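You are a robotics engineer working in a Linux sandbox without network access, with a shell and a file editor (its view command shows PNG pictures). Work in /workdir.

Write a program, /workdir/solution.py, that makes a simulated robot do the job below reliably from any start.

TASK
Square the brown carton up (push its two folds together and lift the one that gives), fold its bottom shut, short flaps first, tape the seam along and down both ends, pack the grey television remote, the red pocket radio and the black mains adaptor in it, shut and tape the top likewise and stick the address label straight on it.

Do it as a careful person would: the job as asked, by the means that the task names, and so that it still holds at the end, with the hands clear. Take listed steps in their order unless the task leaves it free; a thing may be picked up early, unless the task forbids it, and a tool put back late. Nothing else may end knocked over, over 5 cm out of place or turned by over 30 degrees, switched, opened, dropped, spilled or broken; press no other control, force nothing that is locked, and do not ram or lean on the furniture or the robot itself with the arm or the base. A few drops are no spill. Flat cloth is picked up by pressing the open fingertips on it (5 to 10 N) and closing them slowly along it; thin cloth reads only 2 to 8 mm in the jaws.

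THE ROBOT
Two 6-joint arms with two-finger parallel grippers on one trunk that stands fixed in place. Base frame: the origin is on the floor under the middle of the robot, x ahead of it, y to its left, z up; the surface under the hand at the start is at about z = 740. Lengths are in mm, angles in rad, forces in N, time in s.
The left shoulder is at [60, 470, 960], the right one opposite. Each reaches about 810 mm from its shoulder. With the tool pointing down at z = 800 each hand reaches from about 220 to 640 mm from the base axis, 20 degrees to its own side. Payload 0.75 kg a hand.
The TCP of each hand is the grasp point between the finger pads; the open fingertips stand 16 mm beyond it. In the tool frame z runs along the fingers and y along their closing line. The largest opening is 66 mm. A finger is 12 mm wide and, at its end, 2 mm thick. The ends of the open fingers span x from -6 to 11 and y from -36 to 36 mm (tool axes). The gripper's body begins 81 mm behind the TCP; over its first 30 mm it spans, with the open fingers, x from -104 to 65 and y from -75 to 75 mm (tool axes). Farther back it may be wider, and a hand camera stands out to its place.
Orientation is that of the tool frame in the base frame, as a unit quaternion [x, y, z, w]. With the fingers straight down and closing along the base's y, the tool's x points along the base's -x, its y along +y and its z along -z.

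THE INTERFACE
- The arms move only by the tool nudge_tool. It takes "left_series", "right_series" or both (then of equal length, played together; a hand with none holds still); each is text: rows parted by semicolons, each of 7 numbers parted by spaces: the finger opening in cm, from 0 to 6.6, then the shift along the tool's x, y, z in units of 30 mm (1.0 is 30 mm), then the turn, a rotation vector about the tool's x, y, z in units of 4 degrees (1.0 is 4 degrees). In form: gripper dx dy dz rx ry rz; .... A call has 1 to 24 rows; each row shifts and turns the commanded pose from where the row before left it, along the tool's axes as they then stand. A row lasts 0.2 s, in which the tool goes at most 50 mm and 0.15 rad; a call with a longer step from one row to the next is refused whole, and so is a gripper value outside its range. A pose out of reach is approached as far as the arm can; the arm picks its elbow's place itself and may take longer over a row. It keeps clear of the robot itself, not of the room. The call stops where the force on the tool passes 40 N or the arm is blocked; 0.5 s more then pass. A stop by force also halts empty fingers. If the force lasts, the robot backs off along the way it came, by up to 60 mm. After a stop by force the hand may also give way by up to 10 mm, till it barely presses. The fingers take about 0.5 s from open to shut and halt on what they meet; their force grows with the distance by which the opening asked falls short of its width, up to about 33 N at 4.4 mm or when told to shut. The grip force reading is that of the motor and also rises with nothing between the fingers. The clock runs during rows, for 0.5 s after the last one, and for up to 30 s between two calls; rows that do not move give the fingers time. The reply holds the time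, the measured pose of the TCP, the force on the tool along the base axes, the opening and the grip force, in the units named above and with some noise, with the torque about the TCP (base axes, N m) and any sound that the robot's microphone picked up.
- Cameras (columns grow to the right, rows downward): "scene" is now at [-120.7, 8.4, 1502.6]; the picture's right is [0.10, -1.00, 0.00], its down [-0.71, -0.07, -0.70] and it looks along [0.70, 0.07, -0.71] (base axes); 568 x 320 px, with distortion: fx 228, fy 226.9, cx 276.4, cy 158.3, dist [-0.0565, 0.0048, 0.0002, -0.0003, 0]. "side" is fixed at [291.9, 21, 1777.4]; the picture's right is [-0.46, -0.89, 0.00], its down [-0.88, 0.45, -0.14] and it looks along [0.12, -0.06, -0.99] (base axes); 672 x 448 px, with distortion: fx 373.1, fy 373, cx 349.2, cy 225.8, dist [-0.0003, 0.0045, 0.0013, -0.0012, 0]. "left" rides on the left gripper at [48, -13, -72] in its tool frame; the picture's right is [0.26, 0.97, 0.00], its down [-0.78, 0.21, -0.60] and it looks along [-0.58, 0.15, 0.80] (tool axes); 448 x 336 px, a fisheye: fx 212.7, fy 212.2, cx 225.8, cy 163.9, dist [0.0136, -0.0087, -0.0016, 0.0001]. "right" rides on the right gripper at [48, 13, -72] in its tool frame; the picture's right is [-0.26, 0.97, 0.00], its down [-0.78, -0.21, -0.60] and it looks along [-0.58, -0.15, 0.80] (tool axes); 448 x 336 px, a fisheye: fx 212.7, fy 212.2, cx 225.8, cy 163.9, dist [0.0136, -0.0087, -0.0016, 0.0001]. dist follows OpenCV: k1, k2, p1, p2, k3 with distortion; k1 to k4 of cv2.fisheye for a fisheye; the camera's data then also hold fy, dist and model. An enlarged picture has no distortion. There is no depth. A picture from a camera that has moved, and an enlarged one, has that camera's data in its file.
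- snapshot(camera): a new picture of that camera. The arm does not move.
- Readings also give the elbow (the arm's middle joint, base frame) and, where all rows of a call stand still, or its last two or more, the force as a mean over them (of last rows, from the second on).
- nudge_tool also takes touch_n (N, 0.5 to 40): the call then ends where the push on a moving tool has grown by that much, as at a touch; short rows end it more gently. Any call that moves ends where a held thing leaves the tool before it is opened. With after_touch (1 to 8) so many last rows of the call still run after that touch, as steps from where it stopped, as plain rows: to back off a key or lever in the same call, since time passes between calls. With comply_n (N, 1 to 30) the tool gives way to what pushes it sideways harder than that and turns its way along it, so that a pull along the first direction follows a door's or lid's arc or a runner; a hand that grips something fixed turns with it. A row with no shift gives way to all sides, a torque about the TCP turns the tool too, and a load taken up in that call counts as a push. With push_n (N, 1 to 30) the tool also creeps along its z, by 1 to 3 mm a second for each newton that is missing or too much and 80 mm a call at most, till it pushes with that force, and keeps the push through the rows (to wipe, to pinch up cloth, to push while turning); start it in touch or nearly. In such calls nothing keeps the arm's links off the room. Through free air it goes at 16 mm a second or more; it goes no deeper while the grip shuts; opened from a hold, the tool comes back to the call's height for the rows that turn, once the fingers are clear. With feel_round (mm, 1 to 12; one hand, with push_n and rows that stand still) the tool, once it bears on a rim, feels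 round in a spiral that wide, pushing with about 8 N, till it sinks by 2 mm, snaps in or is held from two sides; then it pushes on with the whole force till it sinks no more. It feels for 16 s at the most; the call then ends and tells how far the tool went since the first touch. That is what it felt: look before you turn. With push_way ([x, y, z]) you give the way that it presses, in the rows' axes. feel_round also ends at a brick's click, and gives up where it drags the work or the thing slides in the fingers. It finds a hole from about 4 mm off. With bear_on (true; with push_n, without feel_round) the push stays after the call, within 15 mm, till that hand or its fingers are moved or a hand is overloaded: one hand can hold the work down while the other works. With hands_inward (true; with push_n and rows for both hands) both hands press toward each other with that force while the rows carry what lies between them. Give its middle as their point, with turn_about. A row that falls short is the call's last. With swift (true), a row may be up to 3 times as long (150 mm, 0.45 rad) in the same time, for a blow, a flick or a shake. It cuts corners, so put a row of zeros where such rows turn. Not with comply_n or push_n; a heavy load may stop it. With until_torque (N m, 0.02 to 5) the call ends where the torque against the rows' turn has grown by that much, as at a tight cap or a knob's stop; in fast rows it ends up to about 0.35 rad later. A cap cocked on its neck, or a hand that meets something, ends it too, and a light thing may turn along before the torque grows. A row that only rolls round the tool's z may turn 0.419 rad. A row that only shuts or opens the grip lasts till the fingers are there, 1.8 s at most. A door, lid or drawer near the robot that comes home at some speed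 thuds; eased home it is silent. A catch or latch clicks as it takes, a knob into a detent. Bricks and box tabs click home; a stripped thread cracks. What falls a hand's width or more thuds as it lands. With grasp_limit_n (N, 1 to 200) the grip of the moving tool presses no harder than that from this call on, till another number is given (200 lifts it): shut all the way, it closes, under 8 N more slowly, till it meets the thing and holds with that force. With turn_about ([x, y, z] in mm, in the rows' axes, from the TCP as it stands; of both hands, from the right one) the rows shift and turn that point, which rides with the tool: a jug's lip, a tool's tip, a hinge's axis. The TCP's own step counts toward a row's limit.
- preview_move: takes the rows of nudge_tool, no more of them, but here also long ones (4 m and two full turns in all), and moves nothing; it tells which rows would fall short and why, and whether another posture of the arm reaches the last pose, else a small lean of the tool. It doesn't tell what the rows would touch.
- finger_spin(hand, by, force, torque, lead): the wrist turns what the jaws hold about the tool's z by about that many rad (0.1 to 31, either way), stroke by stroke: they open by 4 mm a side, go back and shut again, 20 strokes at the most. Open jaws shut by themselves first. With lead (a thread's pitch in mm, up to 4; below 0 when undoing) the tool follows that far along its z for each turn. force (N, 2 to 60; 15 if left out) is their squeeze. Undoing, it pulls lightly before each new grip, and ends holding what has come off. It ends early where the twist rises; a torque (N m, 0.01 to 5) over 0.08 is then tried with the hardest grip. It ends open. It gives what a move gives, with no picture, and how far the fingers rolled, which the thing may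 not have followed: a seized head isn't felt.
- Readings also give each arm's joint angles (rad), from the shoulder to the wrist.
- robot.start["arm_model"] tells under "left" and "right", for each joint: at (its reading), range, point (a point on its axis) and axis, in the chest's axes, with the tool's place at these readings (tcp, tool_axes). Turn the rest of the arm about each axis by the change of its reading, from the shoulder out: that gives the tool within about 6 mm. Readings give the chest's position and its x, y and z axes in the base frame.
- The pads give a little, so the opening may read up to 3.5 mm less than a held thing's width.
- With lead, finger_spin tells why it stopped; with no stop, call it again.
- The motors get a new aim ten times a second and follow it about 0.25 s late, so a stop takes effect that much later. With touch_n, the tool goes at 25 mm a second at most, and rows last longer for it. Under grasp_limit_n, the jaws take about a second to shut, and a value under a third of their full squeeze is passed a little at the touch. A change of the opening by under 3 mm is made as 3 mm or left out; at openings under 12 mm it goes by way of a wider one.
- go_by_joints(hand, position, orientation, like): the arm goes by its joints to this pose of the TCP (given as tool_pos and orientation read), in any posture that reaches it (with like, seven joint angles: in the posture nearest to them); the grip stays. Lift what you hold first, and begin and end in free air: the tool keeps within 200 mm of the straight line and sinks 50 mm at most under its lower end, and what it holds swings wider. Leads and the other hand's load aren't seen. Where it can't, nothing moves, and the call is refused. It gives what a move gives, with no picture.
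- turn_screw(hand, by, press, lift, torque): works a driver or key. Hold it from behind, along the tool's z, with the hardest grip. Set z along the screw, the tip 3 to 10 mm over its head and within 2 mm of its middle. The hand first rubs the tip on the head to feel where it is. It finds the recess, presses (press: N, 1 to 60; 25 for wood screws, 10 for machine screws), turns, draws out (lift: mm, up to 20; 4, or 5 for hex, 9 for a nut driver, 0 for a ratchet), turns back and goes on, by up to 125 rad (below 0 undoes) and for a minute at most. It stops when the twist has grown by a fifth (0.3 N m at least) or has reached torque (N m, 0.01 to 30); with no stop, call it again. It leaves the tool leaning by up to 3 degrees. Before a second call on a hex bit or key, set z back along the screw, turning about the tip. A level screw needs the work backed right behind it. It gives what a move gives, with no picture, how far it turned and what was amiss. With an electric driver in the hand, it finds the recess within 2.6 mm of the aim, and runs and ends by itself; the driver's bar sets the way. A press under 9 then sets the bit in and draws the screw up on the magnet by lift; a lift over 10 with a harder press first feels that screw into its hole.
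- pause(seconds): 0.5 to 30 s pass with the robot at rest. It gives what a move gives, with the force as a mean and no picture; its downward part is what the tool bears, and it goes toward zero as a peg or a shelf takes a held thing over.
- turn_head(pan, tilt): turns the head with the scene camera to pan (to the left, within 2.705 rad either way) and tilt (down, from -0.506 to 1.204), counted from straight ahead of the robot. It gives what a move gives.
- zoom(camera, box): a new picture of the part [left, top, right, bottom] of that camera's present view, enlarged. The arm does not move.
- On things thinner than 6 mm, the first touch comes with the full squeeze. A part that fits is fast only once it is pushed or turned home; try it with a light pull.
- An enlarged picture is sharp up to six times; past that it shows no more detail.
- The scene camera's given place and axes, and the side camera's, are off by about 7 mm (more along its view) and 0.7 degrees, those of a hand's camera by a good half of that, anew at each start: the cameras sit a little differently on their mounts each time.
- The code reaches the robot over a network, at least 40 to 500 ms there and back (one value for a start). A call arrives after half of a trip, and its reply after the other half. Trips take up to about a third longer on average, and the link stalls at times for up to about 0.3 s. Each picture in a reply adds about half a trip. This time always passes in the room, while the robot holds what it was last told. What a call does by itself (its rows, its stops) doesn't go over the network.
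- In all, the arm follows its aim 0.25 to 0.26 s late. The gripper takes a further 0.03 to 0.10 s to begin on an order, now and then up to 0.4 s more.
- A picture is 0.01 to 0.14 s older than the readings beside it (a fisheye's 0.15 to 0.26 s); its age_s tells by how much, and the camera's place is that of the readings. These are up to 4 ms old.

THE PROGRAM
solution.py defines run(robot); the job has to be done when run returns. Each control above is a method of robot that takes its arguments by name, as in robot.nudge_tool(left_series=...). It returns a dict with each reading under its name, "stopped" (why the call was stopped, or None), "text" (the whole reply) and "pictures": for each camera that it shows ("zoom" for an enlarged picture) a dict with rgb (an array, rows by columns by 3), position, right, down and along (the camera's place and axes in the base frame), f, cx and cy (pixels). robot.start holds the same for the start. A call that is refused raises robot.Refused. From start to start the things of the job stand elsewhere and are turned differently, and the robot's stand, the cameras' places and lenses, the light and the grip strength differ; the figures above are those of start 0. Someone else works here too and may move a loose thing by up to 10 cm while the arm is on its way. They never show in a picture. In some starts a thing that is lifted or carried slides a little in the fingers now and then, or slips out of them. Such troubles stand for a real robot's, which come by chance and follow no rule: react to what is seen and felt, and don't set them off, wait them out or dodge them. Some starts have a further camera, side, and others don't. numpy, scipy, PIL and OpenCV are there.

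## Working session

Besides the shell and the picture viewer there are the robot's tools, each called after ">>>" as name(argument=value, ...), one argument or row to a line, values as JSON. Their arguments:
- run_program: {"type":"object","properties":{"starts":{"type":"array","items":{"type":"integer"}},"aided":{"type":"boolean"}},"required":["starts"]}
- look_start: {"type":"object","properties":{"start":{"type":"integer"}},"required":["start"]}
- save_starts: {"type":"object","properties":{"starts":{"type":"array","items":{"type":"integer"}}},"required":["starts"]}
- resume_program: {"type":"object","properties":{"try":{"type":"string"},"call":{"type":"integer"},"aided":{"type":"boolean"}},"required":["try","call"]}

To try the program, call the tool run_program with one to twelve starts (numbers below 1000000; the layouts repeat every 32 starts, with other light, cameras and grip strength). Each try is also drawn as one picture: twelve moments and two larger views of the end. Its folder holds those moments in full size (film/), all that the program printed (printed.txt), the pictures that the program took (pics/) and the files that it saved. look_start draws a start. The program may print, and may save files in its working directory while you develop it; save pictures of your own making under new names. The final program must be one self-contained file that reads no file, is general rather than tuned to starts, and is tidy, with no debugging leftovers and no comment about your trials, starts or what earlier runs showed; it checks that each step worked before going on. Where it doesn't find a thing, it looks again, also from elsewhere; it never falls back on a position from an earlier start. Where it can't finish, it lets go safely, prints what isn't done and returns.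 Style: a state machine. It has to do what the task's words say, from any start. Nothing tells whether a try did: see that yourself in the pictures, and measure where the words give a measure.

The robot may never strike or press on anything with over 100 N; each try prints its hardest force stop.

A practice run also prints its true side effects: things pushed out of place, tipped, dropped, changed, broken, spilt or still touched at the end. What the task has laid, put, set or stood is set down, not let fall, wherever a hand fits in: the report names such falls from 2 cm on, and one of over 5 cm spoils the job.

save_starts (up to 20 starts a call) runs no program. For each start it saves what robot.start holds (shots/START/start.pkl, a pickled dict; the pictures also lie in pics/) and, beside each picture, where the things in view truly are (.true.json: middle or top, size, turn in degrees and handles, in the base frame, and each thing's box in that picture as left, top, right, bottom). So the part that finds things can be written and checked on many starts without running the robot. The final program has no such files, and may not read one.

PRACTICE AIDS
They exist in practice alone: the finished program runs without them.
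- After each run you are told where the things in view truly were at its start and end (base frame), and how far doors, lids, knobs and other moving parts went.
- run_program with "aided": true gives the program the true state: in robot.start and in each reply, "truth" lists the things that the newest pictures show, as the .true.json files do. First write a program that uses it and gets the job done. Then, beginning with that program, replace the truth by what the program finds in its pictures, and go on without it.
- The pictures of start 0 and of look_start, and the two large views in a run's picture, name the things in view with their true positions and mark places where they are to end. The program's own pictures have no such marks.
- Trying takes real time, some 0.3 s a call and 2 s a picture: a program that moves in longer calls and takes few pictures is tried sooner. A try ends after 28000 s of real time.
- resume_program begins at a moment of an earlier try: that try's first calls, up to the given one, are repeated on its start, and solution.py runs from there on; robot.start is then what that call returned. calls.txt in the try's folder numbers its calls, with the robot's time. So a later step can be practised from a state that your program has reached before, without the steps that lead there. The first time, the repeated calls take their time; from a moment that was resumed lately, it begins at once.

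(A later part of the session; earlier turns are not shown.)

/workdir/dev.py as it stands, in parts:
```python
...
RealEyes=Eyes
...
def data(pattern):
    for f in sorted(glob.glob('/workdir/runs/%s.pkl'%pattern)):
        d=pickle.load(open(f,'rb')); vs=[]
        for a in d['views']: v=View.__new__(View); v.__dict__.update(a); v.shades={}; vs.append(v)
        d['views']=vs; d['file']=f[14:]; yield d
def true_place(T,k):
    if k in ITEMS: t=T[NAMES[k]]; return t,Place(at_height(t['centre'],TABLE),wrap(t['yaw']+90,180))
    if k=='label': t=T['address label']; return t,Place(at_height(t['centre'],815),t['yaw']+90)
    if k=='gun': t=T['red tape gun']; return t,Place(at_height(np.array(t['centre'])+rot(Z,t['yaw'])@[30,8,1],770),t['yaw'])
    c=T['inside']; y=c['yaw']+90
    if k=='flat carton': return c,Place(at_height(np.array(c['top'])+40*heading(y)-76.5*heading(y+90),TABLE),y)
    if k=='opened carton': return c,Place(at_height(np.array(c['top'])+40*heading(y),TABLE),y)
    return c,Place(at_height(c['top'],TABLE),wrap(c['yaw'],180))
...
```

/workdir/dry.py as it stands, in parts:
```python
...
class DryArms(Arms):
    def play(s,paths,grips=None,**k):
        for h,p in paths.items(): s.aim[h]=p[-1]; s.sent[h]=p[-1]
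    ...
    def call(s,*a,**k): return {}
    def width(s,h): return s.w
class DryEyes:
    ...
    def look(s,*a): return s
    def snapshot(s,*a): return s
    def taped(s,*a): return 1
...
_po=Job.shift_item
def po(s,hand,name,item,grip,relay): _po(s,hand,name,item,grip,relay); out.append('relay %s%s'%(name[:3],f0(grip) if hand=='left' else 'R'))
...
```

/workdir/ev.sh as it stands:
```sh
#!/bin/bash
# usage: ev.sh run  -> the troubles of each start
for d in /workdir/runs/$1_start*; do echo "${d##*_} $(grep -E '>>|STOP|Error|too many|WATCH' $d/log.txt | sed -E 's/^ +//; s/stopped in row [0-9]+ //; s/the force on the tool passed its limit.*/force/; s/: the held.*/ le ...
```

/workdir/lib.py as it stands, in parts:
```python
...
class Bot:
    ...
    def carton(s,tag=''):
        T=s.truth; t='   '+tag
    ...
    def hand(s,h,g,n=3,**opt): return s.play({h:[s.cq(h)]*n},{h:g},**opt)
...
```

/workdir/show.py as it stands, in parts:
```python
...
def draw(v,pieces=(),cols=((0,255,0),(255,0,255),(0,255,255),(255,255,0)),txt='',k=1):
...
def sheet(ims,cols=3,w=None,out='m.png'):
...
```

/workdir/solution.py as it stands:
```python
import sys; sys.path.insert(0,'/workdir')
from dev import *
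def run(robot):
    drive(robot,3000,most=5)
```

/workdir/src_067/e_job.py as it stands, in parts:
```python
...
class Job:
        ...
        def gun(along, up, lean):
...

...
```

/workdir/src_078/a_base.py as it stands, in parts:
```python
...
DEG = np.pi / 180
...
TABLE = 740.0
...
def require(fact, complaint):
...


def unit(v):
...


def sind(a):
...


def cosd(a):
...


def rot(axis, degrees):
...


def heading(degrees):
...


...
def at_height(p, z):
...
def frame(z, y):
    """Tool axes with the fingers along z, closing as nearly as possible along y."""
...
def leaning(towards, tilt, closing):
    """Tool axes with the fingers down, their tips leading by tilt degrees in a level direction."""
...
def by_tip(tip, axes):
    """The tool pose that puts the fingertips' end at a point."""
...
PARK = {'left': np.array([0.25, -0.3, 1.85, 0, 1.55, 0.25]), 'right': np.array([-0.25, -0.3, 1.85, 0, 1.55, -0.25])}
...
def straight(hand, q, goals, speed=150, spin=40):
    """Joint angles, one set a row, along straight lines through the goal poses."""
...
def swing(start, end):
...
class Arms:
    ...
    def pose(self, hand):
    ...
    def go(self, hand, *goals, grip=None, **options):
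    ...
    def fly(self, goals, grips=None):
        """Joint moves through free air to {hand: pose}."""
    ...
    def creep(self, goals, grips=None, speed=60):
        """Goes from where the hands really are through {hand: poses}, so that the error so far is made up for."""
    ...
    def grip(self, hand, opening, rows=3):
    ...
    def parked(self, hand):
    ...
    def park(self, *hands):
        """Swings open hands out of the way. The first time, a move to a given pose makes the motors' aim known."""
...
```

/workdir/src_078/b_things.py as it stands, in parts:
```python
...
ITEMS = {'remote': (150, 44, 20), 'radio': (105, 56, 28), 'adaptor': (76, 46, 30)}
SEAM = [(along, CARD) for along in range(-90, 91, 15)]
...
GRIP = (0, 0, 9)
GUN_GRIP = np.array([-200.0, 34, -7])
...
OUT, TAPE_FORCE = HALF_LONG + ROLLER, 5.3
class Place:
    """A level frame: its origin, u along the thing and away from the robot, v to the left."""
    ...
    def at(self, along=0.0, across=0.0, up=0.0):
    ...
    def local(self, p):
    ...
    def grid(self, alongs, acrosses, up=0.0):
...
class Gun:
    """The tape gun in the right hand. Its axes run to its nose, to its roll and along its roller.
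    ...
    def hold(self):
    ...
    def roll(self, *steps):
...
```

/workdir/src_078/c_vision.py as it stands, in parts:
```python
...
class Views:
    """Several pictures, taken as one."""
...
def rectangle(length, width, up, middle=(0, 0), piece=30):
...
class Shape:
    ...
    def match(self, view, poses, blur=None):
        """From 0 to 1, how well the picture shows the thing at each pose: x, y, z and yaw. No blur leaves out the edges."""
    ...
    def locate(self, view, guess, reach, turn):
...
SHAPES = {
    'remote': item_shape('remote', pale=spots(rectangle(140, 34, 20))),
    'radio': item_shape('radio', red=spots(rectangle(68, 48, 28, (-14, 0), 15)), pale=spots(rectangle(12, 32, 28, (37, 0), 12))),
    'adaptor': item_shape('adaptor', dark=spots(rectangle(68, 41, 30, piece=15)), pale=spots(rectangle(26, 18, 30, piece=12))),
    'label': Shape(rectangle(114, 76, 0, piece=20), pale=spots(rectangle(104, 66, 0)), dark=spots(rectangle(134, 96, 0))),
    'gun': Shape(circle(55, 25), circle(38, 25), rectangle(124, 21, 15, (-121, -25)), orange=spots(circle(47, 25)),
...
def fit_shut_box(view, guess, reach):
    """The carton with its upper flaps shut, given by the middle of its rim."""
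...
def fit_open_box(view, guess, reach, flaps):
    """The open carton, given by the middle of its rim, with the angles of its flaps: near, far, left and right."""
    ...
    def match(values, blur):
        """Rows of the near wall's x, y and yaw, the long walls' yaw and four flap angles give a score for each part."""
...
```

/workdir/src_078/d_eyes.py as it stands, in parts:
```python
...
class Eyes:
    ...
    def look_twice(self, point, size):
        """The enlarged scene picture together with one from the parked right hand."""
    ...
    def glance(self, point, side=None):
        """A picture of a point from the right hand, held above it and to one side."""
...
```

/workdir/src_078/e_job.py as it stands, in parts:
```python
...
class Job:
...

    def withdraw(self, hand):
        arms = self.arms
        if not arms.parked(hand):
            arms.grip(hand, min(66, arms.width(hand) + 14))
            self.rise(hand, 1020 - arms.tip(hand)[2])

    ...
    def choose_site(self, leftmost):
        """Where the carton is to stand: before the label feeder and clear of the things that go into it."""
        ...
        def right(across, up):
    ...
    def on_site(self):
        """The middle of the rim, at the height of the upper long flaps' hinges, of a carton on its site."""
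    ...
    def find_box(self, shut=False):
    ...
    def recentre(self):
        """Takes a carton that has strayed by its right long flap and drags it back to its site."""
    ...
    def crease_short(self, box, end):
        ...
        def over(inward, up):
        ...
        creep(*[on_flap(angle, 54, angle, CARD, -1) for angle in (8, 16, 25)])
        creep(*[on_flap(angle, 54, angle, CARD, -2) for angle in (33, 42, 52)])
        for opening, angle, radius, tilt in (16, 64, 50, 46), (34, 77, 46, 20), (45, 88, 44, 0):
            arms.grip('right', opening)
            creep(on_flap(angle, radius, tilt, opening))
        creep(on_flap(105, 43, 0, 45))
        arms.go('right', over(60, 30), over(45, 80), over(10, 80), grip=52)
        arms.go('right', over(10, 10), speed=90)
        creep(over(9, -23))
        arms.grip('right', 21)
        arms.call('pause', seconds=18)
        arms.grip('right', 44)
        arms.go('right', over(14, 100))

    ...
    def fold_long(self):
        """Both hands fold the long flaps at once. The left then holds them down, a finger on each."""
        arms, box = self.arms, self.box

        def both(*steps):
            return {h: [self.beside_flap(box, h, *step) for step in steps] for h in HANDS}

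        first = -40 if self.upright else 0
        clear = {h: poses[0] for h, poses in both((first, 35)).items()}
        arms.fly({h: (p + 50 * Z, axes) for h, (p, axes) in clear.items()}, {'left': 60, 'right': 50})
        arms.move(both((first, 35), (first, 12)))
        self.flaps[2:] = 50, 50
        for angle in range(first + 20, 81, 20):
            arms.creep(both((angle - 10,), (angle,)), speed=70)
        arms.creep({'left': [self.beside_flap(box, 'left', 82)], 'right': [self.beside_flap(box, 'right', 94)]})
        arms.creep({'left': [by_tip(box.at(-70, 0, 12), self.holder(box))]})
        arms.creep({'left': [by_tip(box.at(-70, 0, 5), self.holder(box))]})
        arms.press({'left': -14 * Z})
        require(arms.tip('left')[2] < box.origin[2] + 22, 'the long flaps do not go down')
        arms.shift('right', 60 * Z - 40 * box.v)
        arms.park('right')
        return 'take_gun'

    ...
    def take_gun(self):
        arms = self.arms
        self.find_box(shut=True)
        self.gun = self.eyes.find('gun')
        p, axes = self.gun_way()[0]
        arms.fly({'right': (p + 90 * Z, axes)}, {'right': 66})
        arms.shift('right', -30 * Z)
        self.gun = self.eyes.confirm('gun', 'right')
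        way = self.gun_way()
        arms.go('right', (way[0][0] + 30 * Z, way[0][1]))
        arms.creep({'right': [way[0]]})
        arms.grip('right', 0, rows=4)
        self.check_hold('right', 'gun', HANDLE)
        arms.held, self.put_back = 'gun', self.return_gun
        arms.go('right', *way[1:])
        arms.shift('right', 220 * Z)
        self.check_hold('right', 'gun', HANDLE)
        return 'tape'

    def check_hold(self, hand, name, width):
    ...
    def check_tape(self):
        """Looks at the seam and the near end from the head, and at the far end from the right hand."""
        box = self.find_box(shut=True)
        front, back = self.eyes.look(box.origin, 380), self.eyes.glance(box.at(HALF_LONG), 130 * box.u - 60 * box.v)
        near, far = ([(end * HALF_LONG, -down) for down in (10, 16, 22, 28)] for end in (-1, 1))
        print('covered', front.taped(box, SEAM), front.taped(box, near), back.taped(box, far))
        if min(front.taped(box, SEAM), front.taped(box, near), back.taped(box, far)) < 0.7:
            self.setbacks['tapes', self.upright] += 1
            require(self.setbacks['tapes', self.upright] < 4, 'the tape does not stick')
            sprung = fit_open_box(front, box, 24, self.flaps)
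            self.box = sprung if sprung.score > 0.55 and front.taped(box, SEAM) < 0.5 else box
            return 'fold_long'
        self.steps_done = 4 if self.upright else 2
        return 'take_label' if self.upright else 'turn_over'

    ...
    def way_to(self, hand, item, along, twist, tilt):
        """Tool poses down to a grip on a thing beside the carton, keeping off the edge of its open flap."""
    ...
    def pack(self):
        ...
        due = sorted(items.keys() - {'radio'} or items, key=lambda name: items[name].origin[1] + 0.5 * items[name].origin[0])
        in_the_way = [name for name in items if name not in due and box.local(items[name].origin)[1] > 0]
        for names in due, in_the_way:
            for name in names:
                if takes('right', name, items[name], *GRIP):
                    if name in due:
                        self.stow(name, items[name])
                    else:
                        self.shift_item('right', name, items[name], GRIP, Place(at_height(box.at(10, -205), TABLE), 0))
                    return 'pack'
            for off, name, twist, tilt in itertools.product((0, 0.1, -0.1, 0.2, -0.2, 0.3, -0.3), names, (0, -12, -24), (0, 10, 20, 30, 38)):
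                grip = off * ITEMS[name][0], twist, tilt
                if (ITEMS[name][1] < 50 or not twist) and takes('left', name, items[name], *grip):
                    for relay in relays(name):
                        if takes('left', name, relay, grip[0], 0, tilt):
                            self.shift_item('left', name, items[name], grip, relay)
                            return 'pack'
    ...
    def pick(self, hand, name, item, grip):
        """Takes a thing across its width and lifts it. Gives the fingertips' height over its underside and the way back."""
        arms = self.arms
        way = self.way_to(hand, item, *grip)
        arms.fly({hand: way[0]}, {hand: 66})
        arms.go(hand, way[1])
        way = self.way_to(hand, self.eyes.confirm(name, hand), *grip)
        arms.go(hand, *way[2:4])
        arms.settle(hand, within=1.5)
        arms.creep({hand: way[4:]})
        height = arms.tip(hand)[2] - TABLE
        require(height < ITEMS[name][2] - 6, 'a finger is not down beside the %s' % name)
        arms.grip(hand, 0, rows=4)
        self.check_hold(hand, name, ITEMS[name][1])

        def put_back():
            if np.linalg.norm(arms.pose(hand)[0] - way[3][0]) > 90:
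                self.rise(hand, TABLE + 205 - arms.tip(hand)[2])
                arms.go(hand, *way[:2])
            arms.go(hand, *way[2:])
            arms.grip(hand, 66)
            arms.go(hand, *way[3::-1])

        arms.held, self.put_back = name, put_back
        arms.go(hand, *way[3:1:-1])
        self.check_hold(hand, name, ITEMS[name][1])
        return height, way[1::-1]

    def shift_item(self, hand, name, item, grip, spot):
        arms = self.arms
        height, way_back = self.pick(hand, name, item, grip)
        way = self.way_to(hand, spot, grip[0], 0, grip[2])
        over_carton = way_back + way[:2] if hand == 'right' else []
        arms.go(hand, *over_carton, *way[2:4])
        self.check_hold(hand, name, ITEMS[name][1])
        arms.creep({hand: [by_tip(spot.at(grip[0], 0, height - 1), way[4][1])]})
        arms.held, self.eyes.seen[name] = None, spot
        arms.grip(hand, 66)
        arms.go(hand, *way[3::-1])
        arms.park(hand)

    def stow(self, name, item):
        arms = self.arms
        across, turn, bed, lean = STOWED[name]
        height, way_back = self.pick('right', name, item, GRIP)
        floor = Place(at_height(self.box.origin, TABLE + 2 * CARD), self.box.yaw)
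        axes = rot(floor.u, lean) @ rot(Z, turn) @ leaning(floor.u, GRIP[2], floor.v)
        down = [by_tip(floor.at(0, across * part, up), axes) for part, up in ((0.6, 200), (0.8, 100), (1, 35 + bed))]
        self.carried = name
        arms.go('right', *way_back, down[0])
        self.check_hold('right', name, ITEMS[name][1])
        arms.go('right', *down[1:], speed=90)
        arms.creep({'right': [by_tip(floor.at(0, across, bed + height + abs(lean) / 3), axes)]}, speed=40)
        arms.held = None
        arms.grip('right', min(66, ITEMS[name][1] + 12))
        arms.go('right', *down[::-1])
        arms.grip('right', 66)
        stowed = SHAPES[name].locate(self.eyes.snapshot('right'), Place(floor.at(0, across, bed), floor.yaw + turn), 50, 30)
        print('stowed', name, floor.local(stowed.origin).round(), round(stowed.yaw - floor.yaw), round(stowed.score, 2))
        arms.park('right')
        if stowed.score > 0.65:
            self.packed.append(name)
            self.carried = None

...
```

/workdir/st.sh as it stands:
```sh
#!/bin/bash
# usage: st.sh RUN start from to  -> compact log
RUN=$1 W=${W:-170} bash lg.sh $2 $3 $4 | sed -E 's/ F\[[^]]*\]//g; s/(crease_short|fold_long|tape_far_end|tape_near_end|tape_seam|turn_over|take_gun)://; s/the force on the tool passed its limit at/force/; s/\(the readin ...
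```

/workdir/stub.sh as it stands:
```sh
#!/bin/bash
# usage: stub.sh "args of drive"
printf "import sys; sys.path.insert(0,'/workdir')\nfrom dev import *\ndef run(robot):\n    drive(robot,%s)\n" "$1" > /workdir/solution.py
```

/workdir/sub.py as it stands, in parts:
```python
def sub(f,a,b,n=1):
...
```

```bash
cd /workdir && cat > p1.py <<'EOF'
from sub import sub
# ---- arms: a slip stop is checked by the width
sub('a',"""            stops += 1 if 'left the tool' not in stopped else 6 if self.held else 0.4
""","""            stops += 1 if 'left the tool' not in stopped else 6 if self.held else 0.4
""")
# ---- gun
sub('b',"""        self.droop = self.twist = 0.0
""","""        self.droop = self.twist = 0.0
        self.righting = 8
""")
sub('b',"""        axes = self.axes(lean) @ rot(Y, max(0, self.droop - 8))
        return self.lid.at(along, -2, up) + axes @ GUN_GRIP, axes @ self.hold()
""","""        \"\"\"The wrist makes up for so much of the droop as righting says. As the gun leans back, its roller veers to the right.\"\"\"
        axes = self.axes(lean) @ rot(Y, max(0, self.droop - self.righting))
        return self.lid.at(along, np.interp(lean, (-35, 12), (8, -1.5)), up) + axes @ GUN_GRIP, axes @ self.hold()
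""")
sub('j',"""        seen = SHAPES['roller'].locate(self.eyes.look(reckoned.origin, 240), reckoned, 37, 0)
        print('roller', reckoned.local(seen.origin).round(), round(seen.score, 2))
        if seen.score > 0.7:
            gun.droop += reckoned.local(seen.origin)[1] / -GUN_GRIP[0] / DEG
        return seen.score > 0.7
""","""        places = reckoned.grid(np.arange(-6, 15), np.arange(-44, 45))
        scores = SHAPES['roller'].match(self.eyes.look(reckoned.origin, 240), np.insert(places, 3, reckoned.yaw, 1), 1.2)
        print('roller', reckoned.local(places[scores.argmax()]).round(), round(scores.max(), 2))
        if scores.max() > 0.7:
            gun.droop += reckoned.local(places[scores.argmax()])[1] / -GUN_GRIP[0] / DEG
        return scores.max() > 0.7
""")
sub('j',"""        gun.roll((102, 28, 15))
        top""","""        gun.plan((102, 28, 15), (35, -8, 12), (-55, -8, -35), (-112, -8, -35), (-OUT - 14, -7, -58), (-OUT, -54, -58))
        gun.roll((102, 28, 15))
        top""")
sub('j',"""        gun.roll((-108, 16, -45), (-OUT - 6, 14, -54), (-OUT - 10, -14, -58))
""","""        gun.roll((-112, top, -35), (-114, 16, -45), (-OUT - 6, 14, -54), (-OUT - 10, -7, -58))
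""")
sub('j',"""gun.pose(-OUT - 6, -15, -58)]})
        for up in -15, -28, -41, -54:""","""gun.pose(-OUT - 6, -8, -58)]})
        for up in -8, -23, -38, -54:""")
sub('b',"""    def roller(self):
        p, axes""","""    def plan(self, *steps):
        \"\"\"Rights the gun no more than lets the wrist follow through these steps, also when it is wrung.\"\"\"
        for self.righting in 6, 3, 0, -3, -6, -9:
            try:
                path = straight('right', self.arms.aim['right'], [self.pose(*step) for step in steps])
            except Trouble:
                continue
            if max(abs(q[3]) for q in path) < 2.9:
                return

    def roller(self):
        p, axes""")
# ---- eyes
sub('d','''        """The enlarged scene picture together with one from the parked right hand."""
        return Views(self.look(point, size), self.snapshot('right'))''','''        """The enlarged scene picture together with one from the right side."""
        return Views(self.look(point, size), self.glance(point, 215 * heading(-75), 28))''')
sub('d','''    def glance(self, point, side=None):
        """A picture of a point from the right hand, held above it and to one side."""''','''    def glance(self, point, side=None, lean=0):
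        """A picture of a point from the right hand, held above it and to one side, its fingers leaning towards the point."""''')
sub('d',"""        poses = [(at_height(point + side - back * outward, 1030), rot(np.cross(outward, Z), tilt) @ frame(-Z, np.cross(side, Z)))
""","""        axes = leaning(-unit(side), lean, np.cross(side, Z))
        poses = [(at_height(point + side - back * outward, 1030), rot(np.cross(outward, Z), tilt) @ axes)
""")
# ---- job
sub('j',"""    def choose_site(self, leftmost):""","""    def choose_site(self, leftmost, yaw):""")
sub('j',"""leftmost, TABLE], -10)""","""leftmost, TABLE], yaw)""")
sub('j',"""self.choose_site(-175)""","""self.choose_site(-175, -10)""")
sub('j',"""self.choose_site(-195)""","""self.choose_site(-195, -7)""")
sub('j',"""            for _ in range(3):
                box = self.find_box()
                if box.flaps[which] > 80:
                    break
                self.crease_short(box, end)
                self.arms.park('right')
                self.flaps[which] = 86
            else:
                require(self.find_box().flaps[which] > 72, 'a short flap does not stay down')
        if not self.upright:
            self.recentre()
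        return 'fold_long'
""","""            for creases in range(4):
                angle = self.centred_box().flaps[which] if self.flaps[which] or not which else 0
                if self.flaps[which] and angle > 72:
                    break
                require(creases < 3, 'a short flap does not stay down')
                self.crease_short(self.box, end, angle if self.flaps[which] else 0)
                self.arms.park('right')
                self.flaps[which] = 86
        return 'fold_long'
""")
sub('j',"""    def recentre(self):
        \"\"\"Takes a carton that has strayed by its right long flap and drags it back to its site.\"\"\"
        arms, box = self.arms, self.box
        if np.linalg.norm(box.origin - self.on_site().origin) < 16 and abs(box.yaw - self.site.yaw) < 7:
            return

        def on_flap(place, up):
            return by_tip(place.at(0, 55 * sind(box.flaps[3]) - 77, up), leaning(place.u, 0, place.v))

        arms.fly({'right': on_flap(box, 115)}, {'right': 44})
        arms.creep({'right': [on_flap(box, 52)]})
        arms.grip('right', 0)
        arms.go('right', on_flap(self.on_site(), 52), speed=50, spin=15, steady=True)
""","""    def centred_box(self):
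        \"\"\"Finds the open carton. If it has strayed, takes it by its right long flap and drags it back to its site.\"\"\"
        arms, box, site = self.arms, self.find_box(), self.on_site()
        if np.linalg.norm(box.origin - site.origin) < 22 and abs(box.yaw - site.yaw) < 8:
            return box

        def on_flap(place, angle, up):
            return by_tip(place.at(0, 55 * sind(angle) - 77, up), leaning(place.u, 0, place.v))

        arms.fly({'right': on_flap(box, self.flaps[3], 115)}, {'right': 60})
        arms.creep({'right': [on_flap(box, self.flaps[3], 50)]})
        arms.creep({'right': [on_flap(box, 0, 52)]})
        arms.grip('right', 0)
        arms.go('right', on_flap(site, 0, 52), speed=50, spin=15, steady=True)
""")
sub('j',"""        self.box = self.on_site()
        self.find_box()

    def crease_short(self, box, end):""","""        self.box, self.flaps[3] = site, self.flaps[3] / 3
        return self.find_box()

    def crease_short(self, box, end, start):""")
sub('j',"""        arms.fly({'right': over(0, 100)}, {'right': 50})
        creep(over(-2, 54))
""","""        arms.fly({'right': over(start / 2, 100)}, {'right': 64 if start else 50})
        creep(over(start / 2 - 2, 54))
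""")
sub('j',"""        self.find_box()
        self.recentre()
        arms, box = self.arms, self.box
""","""        arms, box = self.arms, self.centred_box()
""")
sub('j',"""        arms = self.arms
        self.find_box(shut=True)
        self.gun""","""        arms = self.arms
        if arms.parked('left'):
            return 'check_tape'
        self.find_box(shut=True)
        self.gun""")
sub('j',"""        actions = [self.put_back] if arms.held else []
""","""        actions = [self.put_back] if arms.held else []
""")
EOF
python3 p1.py; cat sub.py; cat dry.py
```

```text
def sub(f,a,b,n=1):
    f={'j':'src/e_job.py','a':'src/a_base.py','b':'src/b_things.py','c':'src/c_vision.py','d':'src/d_eyes.py'}.get(f,f)
    s=open(f).read(); assert a in s,a; open(f,'w').write(s.replace(a,b) if n==0 else s.replace(a,b,n))
"""Kinematic dry run of the job with ideal arms, for each layout."""
from dev import *
import json
Arms.play=sys.modules['dev']._play
class R:
    class Refused(Exception): pass
    def __init__(s,n):
        s.start=pickle.load(open('shots/%d/start.pkl'%n,'rb')); s.t=0
class DryArms(Arms):
    def play(s,paths,grips=None,**k):
        for h,p in paths.items(): s.aim[h]=p[-1]; s.sent[h]=p[-1]
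        s.opening.update(grips or {}); s.robot.t+=.2*max(map(len,paths.values()))+.9; return True
    def read(s,h): return s.aim[h] if h in s.aim else PARK[h]
    def call(s,*a,**k): return {}
    def width(s,h): return s.w
class DryEyes:
    def __init__(s,arms): s.arms=arms; s.seen={}
    def calibrate(s): pass
    def find(s,name):
        if name not in s.seen:
            s.T.setdefault('red tape gun',{'centre':np.array(s.T['address label']['centre'])+[-174,-410,-46],'yaw':10}); s.seen[name]=true_place(s.T,name)[1]
        return s.seen[name]
    def confirm(s,name,hand): return s.seen[name]
    def shifted(s,*a): return False
    def look(s,*a): return s
    def snapshot(s,*a): return s
    def taped(s,*a): return 1
    glance=RealEyes.glance
    def search(s,name,fit,guess,*a):
        if name=='opened carton': return Place(guess.origin,guess.yaw,lean=0)
        p=s.job.on_site(); p.flaps=s.job.flaps; return p
    look_twice=None
Shape.locate=lambda s,v,p,*a:Place(p.origin,p.yaw,score=1); NS['print']=lambda *a:None
_sl=Job.slide
def sl(s,flat,goal): _sl(s,flat,goal); out.append('slide%s y%.0f>%.0f'%(f0((goal.origin-flat.origin)[:2]),flat.yaw,goal.yaw))
Job.slide=sl
NS['require']=lambda *a:None; Gun.bearing=lambda s,l,n: 6 if n[2] else 1.9+abs(s.twist)/6
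_gi2=Gun.__init__
def gi2(s,*a): _gi2(s,*a); s.droop=float(os.environ.get('DROOP',0))
Gun.__init__=gi2
_po=Job.shift_item
def po(s,hand,name,item,grip,relay): _po(s,hand,name,item,grip,relay); out.append('relay %s%s'%(name[:3],f0(grip) if hand=='left' else 'R'))
Job.shift_item=po; Job.check_hold=lambda *a:None
NS['Arms']=DryArms; NS['Eyes']=DryEyes
L=pickle.load(open('layouts.pkl','rb'))
for n in map(int,sys.argv[1:]):
    r=R(n); j=Job(r); j.eyes.job=j; j.eyes.T={}
    j.eyes.T=L[n]
    out=[]
    for st,up in [('survey',0),('arrange',0),('arrange',0),('square',0),('stand',0),('fold_short',0),('fold_long',0),('take_gun',0),('tape',0),('return_gun',0),('check_tape',0),('turn_over',0),('spread',1),*[('pack',1)]*8,('fold_short',1),('fold_long',1),('take_gun',1),('tape',1),('return_gun',1),('check_tape',1),('take_label',1),('stick_label',1),('press_label',1)]:
        j.upright=bool(up)
        if st=='spread': j.flaps=[0,0,0,0]
        if st=='square': out.append('tilt%d'%j.tilt)
        try: getattr(j,st)()
        except Trouble as e:
            out.append('%s%d:%d %s'%(st,up,[f.lineno for f in traceback.extract_tb(sys.exc_info()[2]) if 'job' in f.filename][-1],e)); j.arms.aim=dict(PARK)
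    o=[o for o in (out if os.environ.get('ALL') else dict.fromkeys(out)) if os.environ.get('ALL') or not o.startswith('relay')]
    if o: print(n,int(r.t),f0(j.site.origin[:2]),' | '.join(o).replace('does not reach','!').replace('the ','').replace('relay ','').replace(' hand',''))
```

```bash
cd /workdir && cat > p2.py <<'EOF'
from sub import sub
sub('j',"""                angle = self.centred_box().flaps[which] if self.flaps[which] or not which else 0
                if self.flaps[which] and angle > 72:
                    break
                require(creases < 3, 'a short flap does not stay down')
                self.crease_short(self.box, end, angle if self.flaps[which] else 0)
""","""                box = self.centred_box()
                angle = box.flaps[which] if self.flaps[which] else 0
                if angle > 72:
                    break
                require(creases < 3, 'a short flap does not stay down')
                self.crease_short(box, end, angle)
""")
sub('j',"""        def on_flap(place, angle, up):
            return by_tip(place.at(0, 55 * sind(angle) - 77, up), leaning(place.u, 0, place.v))

        arms.fly({'right': on_flap(box, self.flaps[3], 115)}, {'right': 60})
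        arms.creep({'right': [on_flap(box, self.flaps[3], 50)]})
        arms.creep({'right': [on_flap(box, 0, 52)]})
        arms.grip('right', 0)
        arms.go('right', on_flap(site, 0, 52), speed=50, spin=15, steady=True)
""","""        def on_flap(place, angle, up=0):
            return by_tip(place.at(0, 55 * sind(angle) - 77, 55 * cosd(angle) - 4 + up), leaning(place.u, 0, place.v))

        arms.fly({'right': on_flap(box, self.flaps[3], 70)}, {'right': 60})
        arms.creep({'right': [on_flap(box, self.flaps[3]), on_flap(box, 0)]})
        arms.grip('right', 0)
        arms.go('right', on_flap(site, 0), speed=50, spin=15, steady=True)
""")
sub('j',"""        creep(over(9, -23))
        arms.grip('right', 21)
        arms.call('pause', seconds=18)
""","""        creep(over(9, -24))
        arms.grip('right', 18)
        arms.call('pause', seconds=30)
""")
sub('j',"""        actions = [self.put_back] if arms.held else []
""","""        actions = [self.set_down] if arms.held else []
""")
sub('j',"""    def withdraw(self, hand):""","""    def set_down(self):
        self.arms.grip(self.arms.held, 0)
        if self.arms.width(self.arms.held) > 8:
            self.put_back()

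    def withdraw(self, hand):""")
sub('j',"arms.held, self.put_back = 'gun', self.return_gun","arms.held, self.put_back = 'right', self.return_gun")
sub('j',"arms.held, self.put_back = name, put_back","arms.held, self.put_back = hand, put_back")
sub('j',"""            sprung = fit_open_box(front, box, 24, self.flaps)
            self.box = sprung if sprung.score > 0.55 and front.taped(box, SEAM) < 0.5 else box
            return 'fold_long'
""","""            self.flaps[2:] = 53, 53
            sprung = fit_open_box(front, box, 24, self.flaps)
            if sprung.score > 0.55 and max(sprung.flaps[2:]) < 70 and front.taped(box, SEAM) < 0.3:
                self.box = sprung
                self.centred_box()
            return 'fold_long'
""")
sub('j',"""        self.flaps[2:] = 50, 50
""","")
sub('j',"""self.setbacks['tapes', self.upright] < 4""","""self.setbacks['tapes', self.upright] < 6""")
# re-find the carton when the hand has brushed its flap
sub('j',"""        arms.go(hand, *way[3:1:-1])
        self.check_hold(hand, name, ITEMS[name][1])
        return height, way[1::-1]
""","""        arms.go(hand, *way[3:1:-1])
        self.check_hold(hand, name, ITEMS[name][1])
        if hand == 'right':
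            arms.go(hand, *way[1::-1])
            if abs(self.box.local(item.origin)[1]) < 175:
                arms.play({hand: swing(arms.aim[hand], PARK[hand])})
                self.find_box()
        return height
""")
sub('j','''"""Takes a thing across its width and lifts it. Gives the fingertips' height over its underside and the way back."""''',
'''"""Takes a thing across its width and lifts it. Gives the fingertips' height over its underside.

        Close beside the carton the hand brushes its flap, so the carton is then looked for again.
        """''')
sub('j',"""    def shift_item(self, hand, name, item, grip, spot):
        arms = self.arms
        height, way_back = self.pick(hand, name, item, grip)
        way = self.way_to(hand, spot, grip[0], 0, grip[2])
        over_carton = way_back + way[:2] if hand == 'right' else []
        arms.go(hand, *over_carton, *way[2:4])
""","""    def shift_item(self, hand, name, item, grip, spot=None):
        \"\"\"Sets a thing down on a spot, or else on the carton's right.\"\"\"
        arms = self.arms
        height = self.pick(hand, name, item, grip)
        spot = spot or Place(at_height(self.box.at(10, -205), TABLE), 0)
        way = self.way_to(hand, spot, grip[0], 0, grip[2])
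        arms.go(hand, *way[0 if hand == 'right' else 2:4])
""")
sub('j',"""self.shift_item('right', name, items[name], GRIP, Place(at_height(box.at(10, -205), TABLE), 0))""","""self.shift_item('right', name, items[name], GRIP)""")
sub('j',"""height, way_back = self.pick('right', name, item, GRIP)""","""height = self.pick('right', name, item, GRIP)""")
sub('j',"""arms.go('right', *way_back, down[0])""","""arms.go('right', down[0])""")
sub('dry.py',"def po(s,hand,name,item,grip,relay): _po(s,hand,name,item,grip,relay)","def po(s,hand,name,item,grip,relay=None): _po(s,hand,name,item,grip,relay)")
sub('dry.py',"    look_twice=None","    look_twice=RealEyes.look_twice")
sub('dry.py',"        p=s.job.on_site(); p.flaps","        if name=='shut carton': s.look_twice(guess.origin,400)\n        p=s.job.on_site(); p.flaps")
sub('dry.py',"Shape.locate=lambda","Job.sight_roller=lambda *a:1\n_pl=Gun.plan\ndef pl(s,*a): _pl(s,*a); s.righting<6 and out.append('right%d'%s.righting)\nGun.plan=pl\nShape.locate=lambda")
EOF
python3 p2.py; python3 dry.py $(seq 0 28); DROOP=8 python3 dry.py $(seq 0 28) | grep -E '!|cannot|tilt0|no room|Error|right-?[0-9]'
```

```text
0 791 [350 -195] slide[0 -20] y0>0 | tilt14
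1 827 [399 -195] slide[-80 50] y-2>12 | tilt14
2 796 [350 -195] slide[-30 40] y-13>4 | tilt14
3 773 [395 -195] slide[-10 -30] y-13>-4 | tilt14
4 799 [405 -195] slide[-80 0] y7>8 | tilt14
5 799 [373 -195] slide[-60 -10] y-12>8 | tilt14
6 799 [405 -195] slide[-10 40] y1>12 | tilt26
7 794 [359 -195] slide[-30 -10] y11>-4 | tilt14
8 824 [377 -195] slide[-60 10] y14>0 | tilt14
9 793 [350 -195] slide[-20 0] y7>-4 | tilt14
10 802 [405 -195] slide[-100 20] y22>8 | tilt14
11 777 [350 -195] tilt14
12 801 [371 -195] slide[-50 -50] y6>-4 | tilt14
13 780 [375 -195] slide[0 -20] y2>4 | tilt14
14 794 [356 -195] slide[-60 10] y6>8 | tilt14
15 822 [387 -195] slide[30 10] y9>12 | tilt14
16 818 [386 -195] slide[-50 -10] y3>8 | tilt14
17 800 [361 -195] slide[-90 -20] y12>4 | tilt14
18 795 [350 -195] slide[0 0] y-14>0 | tilt14
19 795 [350 -195] slide[-10 -20] y-15>0 | tilt14
20 792 [350 -195] slide[-20 0] y6>0 | tilt14
21 752 [386 -218] slide[-50 20] y7>8 | tilt26
22 780 [388 -195] slide[0 10] y3>0 | tilt14
23 754 [375 -223] slide[-50 -40] y0>8 | tilt30
24 824 [402 -195] slide[-10 -10] y-17>4 | tilt14
25 801 [368 -195] slide[-50 10] y-14>8 | tilt14
26 818 [373 -195] slide[-90 0] y3>8 | tilt14
27 797 [364 -195] slide[-50 -30] y0>4 | tilt14
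28 777 [375 -195] slide[0 -20] y0>0 | tilt14
0 788 [350 -195] slide[0 -20] y0>0 | tilt14 | right3
2 793 [350 -195] slide[-30 40] y-13>4 | tilt14 | right3
9 791 [350 -195] slide[-20 0] y7>-4 | tilt14 | right3
11 774 [350 -195] tilt14 | right3
18 793 [350 -195] slide[0 0] y-14>0 | tilt14 | right3
19 793 [350 -195] slide[-10 -20] y-15>0 | tilt14 | right3
20 790 [350 -195] slide[-20 0] y6>0 | tilt14 | right3
```

```bash
cd /workdir && grep -E '^== fold_short' runs/078_start70/log.txt runs/078_start64/log.txt; ./stub.sh "900,until=('take_label','turn_over'),most=1"
```

```text
runs/078_start70/log.txt:== fold_short call 84 t 134
runs/078_start70/log.txt:== fold_short call 413 t 725
runs/078_start64/log.txt:== fold_short call 83 t 123
runs/078_start64/log.txt:== fold_short call 356 t 560
```

>>> resume_program(
  try="078_start70",
  call=413,
  aided=true,
)

```text
start 70: the program ran to its end; ended at 1023 s after 144 calls; force stops 3, the hardest at 40 N; side effects: none; picture: runs/079_start70/film.png
truly, at the start (base frame, mm): brown carton middle [523.0, -219.0, 742.0], turned -89.0 degrees; grey television remote middle [426.0, 89.0, 750.0], turned 80.0 degrees; brown carton inside top [483.0, -220.0, 818.0], turned -89.0 degrees; red pocket radio middle [387.0, -11.0, 754.0], turned -62.0 degrees; black mains adaptor middle [614.0, 48.0, 755.0], turned -89.0 degrees; address label middle [680.0, -143.0, 815.0], turned -76.0 degrees; brown carton back bottom flap middle [442.0, -371.0, 751.0], turned to 0.0 degrees (shut 90.0, open 0.0); brown carton back wall middle [526.0, -369.0, 751.0], turned to 178.0 degrees (shut 90.0, open 0.0); brown carton right bottom flap middle [447.0, -406.0, 744.0], turned to -0.0 degrees (shut 90.0, open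 0.0); brown carton front bottom flap middle [439.0, -221.0, 742.0], turned to 0.0 degrees (shut 90.0, open 0.0); brown carton left bottom flap middle [442.0, -186.0, 748.0], turned to 0.0 degrees (shut 90.0, open 0.0); brown carton back top flap middle [610.0, -368.0, 751.0], turned to 0.0 degrees (shut 90.0, open 0.0); brown carton left wall middle [522.0, -184.0, 748.0], turned to 2.0 degrees (shut 90.0, open 0.0); brown carton front top flap middle [606.0, -218.0, 742.0], turned to 0.0 degrees (shut 90.0, open 0.0); red tape gun middle [504.0, -575.0, 769.0], turned 9.0 degrees; brown carton left top flap middle [602.0, -183.0, 748.0], turned to 0.0 degrees (shut 90.0, open 0.0)
truly, at the end (base frame, mm): brown carton middle [418.0, -112.0, 787.0], turned -9.0 degrees; grey television remote middle [412.0, -148.0, 757.0], turned 82.0 degrees; brown carton inside top [406.0, -188.0, 748.0], turned -9.0 degrees; red pocket radio middle [391.0, -192.0, 789.0], turned 170.0 degrees; black mains adaptor middle [403.0, -215.0, 760.0], turned -101.0 degrees; address label middle [680.0, -143.0, 815.0], turned -76.0 degrees; red tape gun middle [524.0, -562.0, 769.0], turned 9.0 degrees; brown carton back top flap middle [394.0, -225.0, 833.0], turned to 90.2 degrees (shut 90.0, open 0.0); brown carton back wall middle [389.0, -263.0, 787.0], turned to 88.0 degrees (shut 90.0, open 0.0); brown carton left top flap middle [330.0, -178.0, 829.0], turned to 90.0 degrees (shut 90.0, open 0.0)
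truly, parts that move: brown carton back bottom flap turns from 90 (shut) to 0 (open) degrees: 0 at the start, -7.1 to 90.3 on the way, 90 at the end; brown carton back wall turns from 90 (shut) to 0 (open) degrees: 178 at the start, 45 to 178 on the way, 88 at the end; brown carton right bottom flap turns from 90 (shut) to 0 (open) degrees: -0 at the start, -0 to 145.3 on the way, 89.7 at the end; brown carton front bottom flap turns from 90 (shut) to 0 (open) degrees: 0 at the start, 0 to 90.3 on the way, 90 at the end; brown carton left bottom flap turns from 90 (shut) to 0 (open) degrees: 0 at the start, 0 to 143.5 on the way, 89.7 at the end; brown carton back top flap turns from 90 (shut) to 0 (open) degrees: 0 at the start, -52.7 to 90.3 on the way, 90.2 at the end; brown carton left wall turns from 90 (shut) to 0 (open) degrees: 2 at the start, 2 to 135 on the way, 92 at the end; brown carton front top flap turns from 90 (shut) to 0 (open) degrees: 0 at the start, -35.9 to 90.3 on the way, 90.3 at the end
```

```bash
cd /workdir && python3 t13.py '079*' 2>/dev/null; python3 t12.py '079*'; python3 tt.py '079*'; ./ev.sh 079; grep -E 'see |^==' runs/079_start70/log.txt | cut -c1-120; W=200 ./st.sh 079 70 476 540 | cut -c1-130
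```

```text
70 ? | ?
70 459 in[407 -195 748] y-10 sq92 bt-27 ft-15 lt87 rt87 | 18/13 | ('406 -190', 'y-9')
70 488 s 5 -8 far -2 -1 z-49:-18 t18 s2 2 lid 95:-3(2) 21:-1(4) -10:0(9) -49:-3(8) -94:-3(7) b-4 near -1 3 z-12:-56 t-13 1.0 1.0 1.0
start70 #452 STOP (right hand) left|#490 roller [ 2. 13.  0.] 0.85|#492 roller [5. 0. 0.] 0.88|#509 roller [8. 6. 0.] 0.85|#557 covered 1.0 1.0 1.0| END take_label call 557 t 1023
== fold_short call 413 t 725
  #414 see open carton (1) [410 -187] y-12 s0.68 [3 2 -13 -28] err[0 -1] 0.3
  #435 see open carton (1) [408 -187] y-10 s0.72 [89 2 -14 -26] err[-2 -0] -0.0
  #436 see open carton (1) [407 -185] y-9 s0.70 [89 3 -12 -28] err[-2 2] 0.8
  #459 see open carton (1) [402 -191] y-10 s0.76 [88 84 -13 -27] err[-2 -0] 0.1
== fold_long call 459 t 857
== take_gun call 473 t 882
  #478 see shut carton (2) [408 -188] y-10 s0.39 err[5 -3] -1.2
  #479 see gun (1) [547 -545] y10 s0.90 err[8 5] 0.8 old
  #483 see gun (1) [548 -548] y10 s0.83 err[10 2] 0.8
== tape call 488 t 912
== return_gun call 534 t 971
== check_tape call 545 t 996
  #550 see shut carton (2) [405 -186] y-9 s0.34 err[2 -2] -0.1
== take_label call 557 t 1023
#476 find_box:237 |R[456 -390 1015]
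#478 find_box:237 |R[329 -538 1054]
   see shut carton (2) [408 -188] y-10 s0.39 err[5 -3] -1.2
   see gun (1) [547 -545] y10 s0.90 err[8 5] 0.8 old
#480 370 |R[457 -586 839]
#481 371 |R[457 -586 810]
#482 372 |R[457 -586 808]
   see gun (1) [548 -548] y10 s0.83 err[10 2] 0.8
#484 374 |R[457 -589 779]
#485 375 |R[459 -589 746]
#486 376 gun[-9 -9 3] a-2 b-0 T0.05 d0 |R[459 -589 746] e[1 -1 -3] w22
#487 379 gun[-6 -1 -11] a1 b4 T0.16 d0 |R[497 -420 959] e[2 1 -9] w22
#488 380 gun[-5 -2 -10] a0 b4 T0.09 d0 |R[500 -422 1179] e[4 -1 -9] w22
== tape call 488 t 912
#489 tape:393 gun[153 5 80] a0 b4 T0.02 d0 |R[152 -3 74] e[1 1 -7] w22
   >> roller [ 2. 13.  0.] 0.85
#491 tape:393 gun[153 -8 73] a-0 b0 T0.04 d0 |R[151 -2 66] e[4 2 -16] w22
   >> roller [5. 0. 0.] 0.88
#493 412 gun[147 -10 -35] a-0 b0 T0.08 d0 |R[147 -5 -41] e[2 -1 -7] w22
#494 413 gun[137 -2 -47] a0 b0 T0.06 d0 |R[135 2 -55] e[-0 2 -7] w22
#495 414 gun[126 -2 -49] a-0 b0 T0.07 d0 |R[125 1 -56] e[0 1 -8] w22
#496 414 gun[123 -2 -50] a0 b0 T-0.08 d0 |R[120 1 -56] e[-0 1 -8] w22
#497 414 gun[123 -4 -50] a0 b0 T-0.19 d0 |R[120 0 -56] e[1 -1 -8] w22
#498 414 gun[122 -2 -49] a1 b1 T-0.30 d0 |R[119 -0 -55] e[1 -1 -6] w22
#499 417 gun[122 -2 -49] a1 b1 T-0.27 d0 |R[124 -0 -55] e[0 -2 -7] w22
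#500 417 gun[122 -2 -49] a-1 b1 T-0.68 d5 |R[129 1 -55] e[0 -1 -5] w23
#501 417 gun[123 -2 -50] a-1 b1 T-0.72 d10 |R[130 -0 -56] e[0 -2 -6] w24
   heard: rip
#502 417 gun[124 -0 -51] a-2 b1 T-0.83 d14 |R[132 -0 -57] e[2 -3 -7] w24
#503 417 gun[123 -1 -51] a-2 b1 T-0.93 d17 |R[134 -2 -56] e[2 -4 -6] w25
#504 417 gun[123 -1 -50] a-3 b1 T-0.99 d18 |R[135 -2 -56] e[2 -4 -5] w26
   heard: snap, rip
#505 417 gun[123 -2 -40] a-3 b1 T-0.97 d18 |R[135 -1 -45] e[3 -4 -6] w26
#506 417 gun[123 -1 -27] a-3 b1 T-0.99 d18 |R[136 -2 -32] e[3 -5 -6] w26
   heard: rip
#507 417 gun[123 -1 -18] a-3 b1 T-1.01 d18 |R[135 -2 -23] e[3 -5 -7] w26
#508 419 gun[112 2 22] a1 b1 T0.03 d0 |R[114 1 24] e[-1 2 -9] w22
   >> roller [8. 6. 0.] 0.85
#510 425 gun[99 -6 24] a1 b-1 T-0.09 d0 |R[102 0 25] e[-1 1 -3] w22
   heard: rip
#511 426 gun[99 -3 9] a1 b-1 T0.28 d0 |R[102 3 10] e[-0 -1 6] w22
#512 426 gun[95 -3 9] a-0 b-1 T0.42 d0 |R[101 2 8] e[0 -2 10] w22
   heard: rip
#513 428 gun[40 -2 10] a-2 b-1 T0.46 d0 |R[52 4 6] e[-0 0 7] w22
   heard: rip
#514 429 gun[21 -1 10] a-2 b-1 T0.45 d0 |R[32 4 6] e[0 -0 8] w22
#515 431 |L[330 -181 888] || in[406 -190 748] y-10 sq92
#516 432 |L[442 -134 861] e[4 1 8] w20
#517 433 |L[438 -135 840] w20
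#518 434 |L[437 -134 840] w20
   heard: rip, rip
#519 435 gun[-10 0 9] a0 b-2 T-0.21 d0 |R[-8 9 8] e[1 -2 10] w22 || in[405 -190 748] y-9 sq92
   heard: rip
#520 436 gun[-49 -3 8] a1 b-4 T-0.26 d0 |R[-48 8 6] e[1 -2 6] w22
   heard: rip
#521 437 gun[-94 -3 8] a1 b-4 T-0.31 d0 |R[-95 7 5] e[1 -3 5] w22
#522 438 gun[-138 -9 -7] a0 b-4 T0.39 d0 |R[-135 0 -9] e[2 -4 0] w22
#523 442 gun[-133 2 -7] a0 b-3 T0.37 d0 |R[-132 9 -8] w22
#524 444 gun[-129 0 -11] a-1 b-4 T0.49 d0 |R[-126 9 -10] w22
#525 444 gun[-129 -1 -12] a0 b-5 T0.73 d-5 |R[-128 11 -13] e[-3 1 -1] w23
   heard: rip
#526 444 gun[-128 -1 -12] a1 b-5 T0.88 d-10 |R[-129 12 -13] w24
#527 444 gun[-130 -1 -14] a1 b-5 T0.95 d-13 |R[-132 11 -16] e[-4 1 -1] w25
   heard: rip
#528 444 gun[-131 1 -26] a1 b-4 T0.96 d-13 |R[-132 10 -28] e[-6 0 -0] w25 || in[406 -190 748] y-9 sq92
#529 444 gun[-131 -0 -42] a1 b-4 T0.95 d-13 |R[-131 10 -43] e[-5 1 -0] w25
   heard: rip, snap, rip
#530 444 gun[-130 2 -54] a1 b-4 T0.94 d-13 |R[-131 12 -56] e[-5 1 3] w25
#531 447 gun[-131 1 -58] a0 b-4 T0.69 d-13 |R[-131 10 -57] e[-5 1 -0] w25
   heard: snap
#532 447 gun[-131 3 -56] a1 b-4 T0.68 d-13 |R[-131 11 -56] e[-5 2 1] w25
#533 451 gun[-178 5 -67] a-11 b-3 T0.23 d0 |R[-138 9 -48] w25
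#534 452 gun[-187 -2 37] a-12 b-3 T0.20 d0 |R[-145 5 56] w25 || in[406 -189 748] y-9 sq92
== return_gun call 534 t 971
#535 rise:80 |L[440 -135 909] w20 || in[406 -188 748] y-9 sq92
#536 return_gun:460 |L[333 403 1059] e[3 2 5]
#538 rise:80 gun[-9 -39 -24] a-11 b7 T0.27 d0 |R[163 -128 1086] w25
#539 return_gun:464 gun[3 -4 -26] a-0 b8 T0.08 d0 |R[498 -421 1126] e[2 -0 -3] w22
#540 return_gun:465 gun[2 -4 -25] a-0 b8 T-0.00 d0 |R[494 -422 981] w22
```

```bash
cd /workdir && cat > t9.py <<'EOF'
from show import *
import sys
ims=[]
for pat in sys.argv[1:]:
  for d in data(pat):
    c,T=true_place(d['truth'],'box'); rim=835.5 if d['upright'] else 907.5; T=Place(at_height(T.origin+d['gauge'],rim),T.yaw)
    vs=d['views'][:2]; P=Place(d['place']['origin'],d['place']['yaw'])
    lid = [rectangle(220, 156, CARD, piece=55)]+[wall(rim - TABLE) - HALF_LONG * X for wall in (near_wall, right_wall)]
    L=np.concatenate(lid)
    ims.append(draw(vs[1],[],k=2)); ims.append(draw(vs[1],[at(L,P)],k=2))
    print([round(fit_shut_box(v,P,4).score,2) for v in vs])
sheet(ims[:8],2,640)
EOF
python3 t9.py '079_start70/data/*_shut-carton'
```

```text
[np.float64(0.43), np.float64(0.47)]
[np.float64(0.43), np.float64(0.35)]
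```

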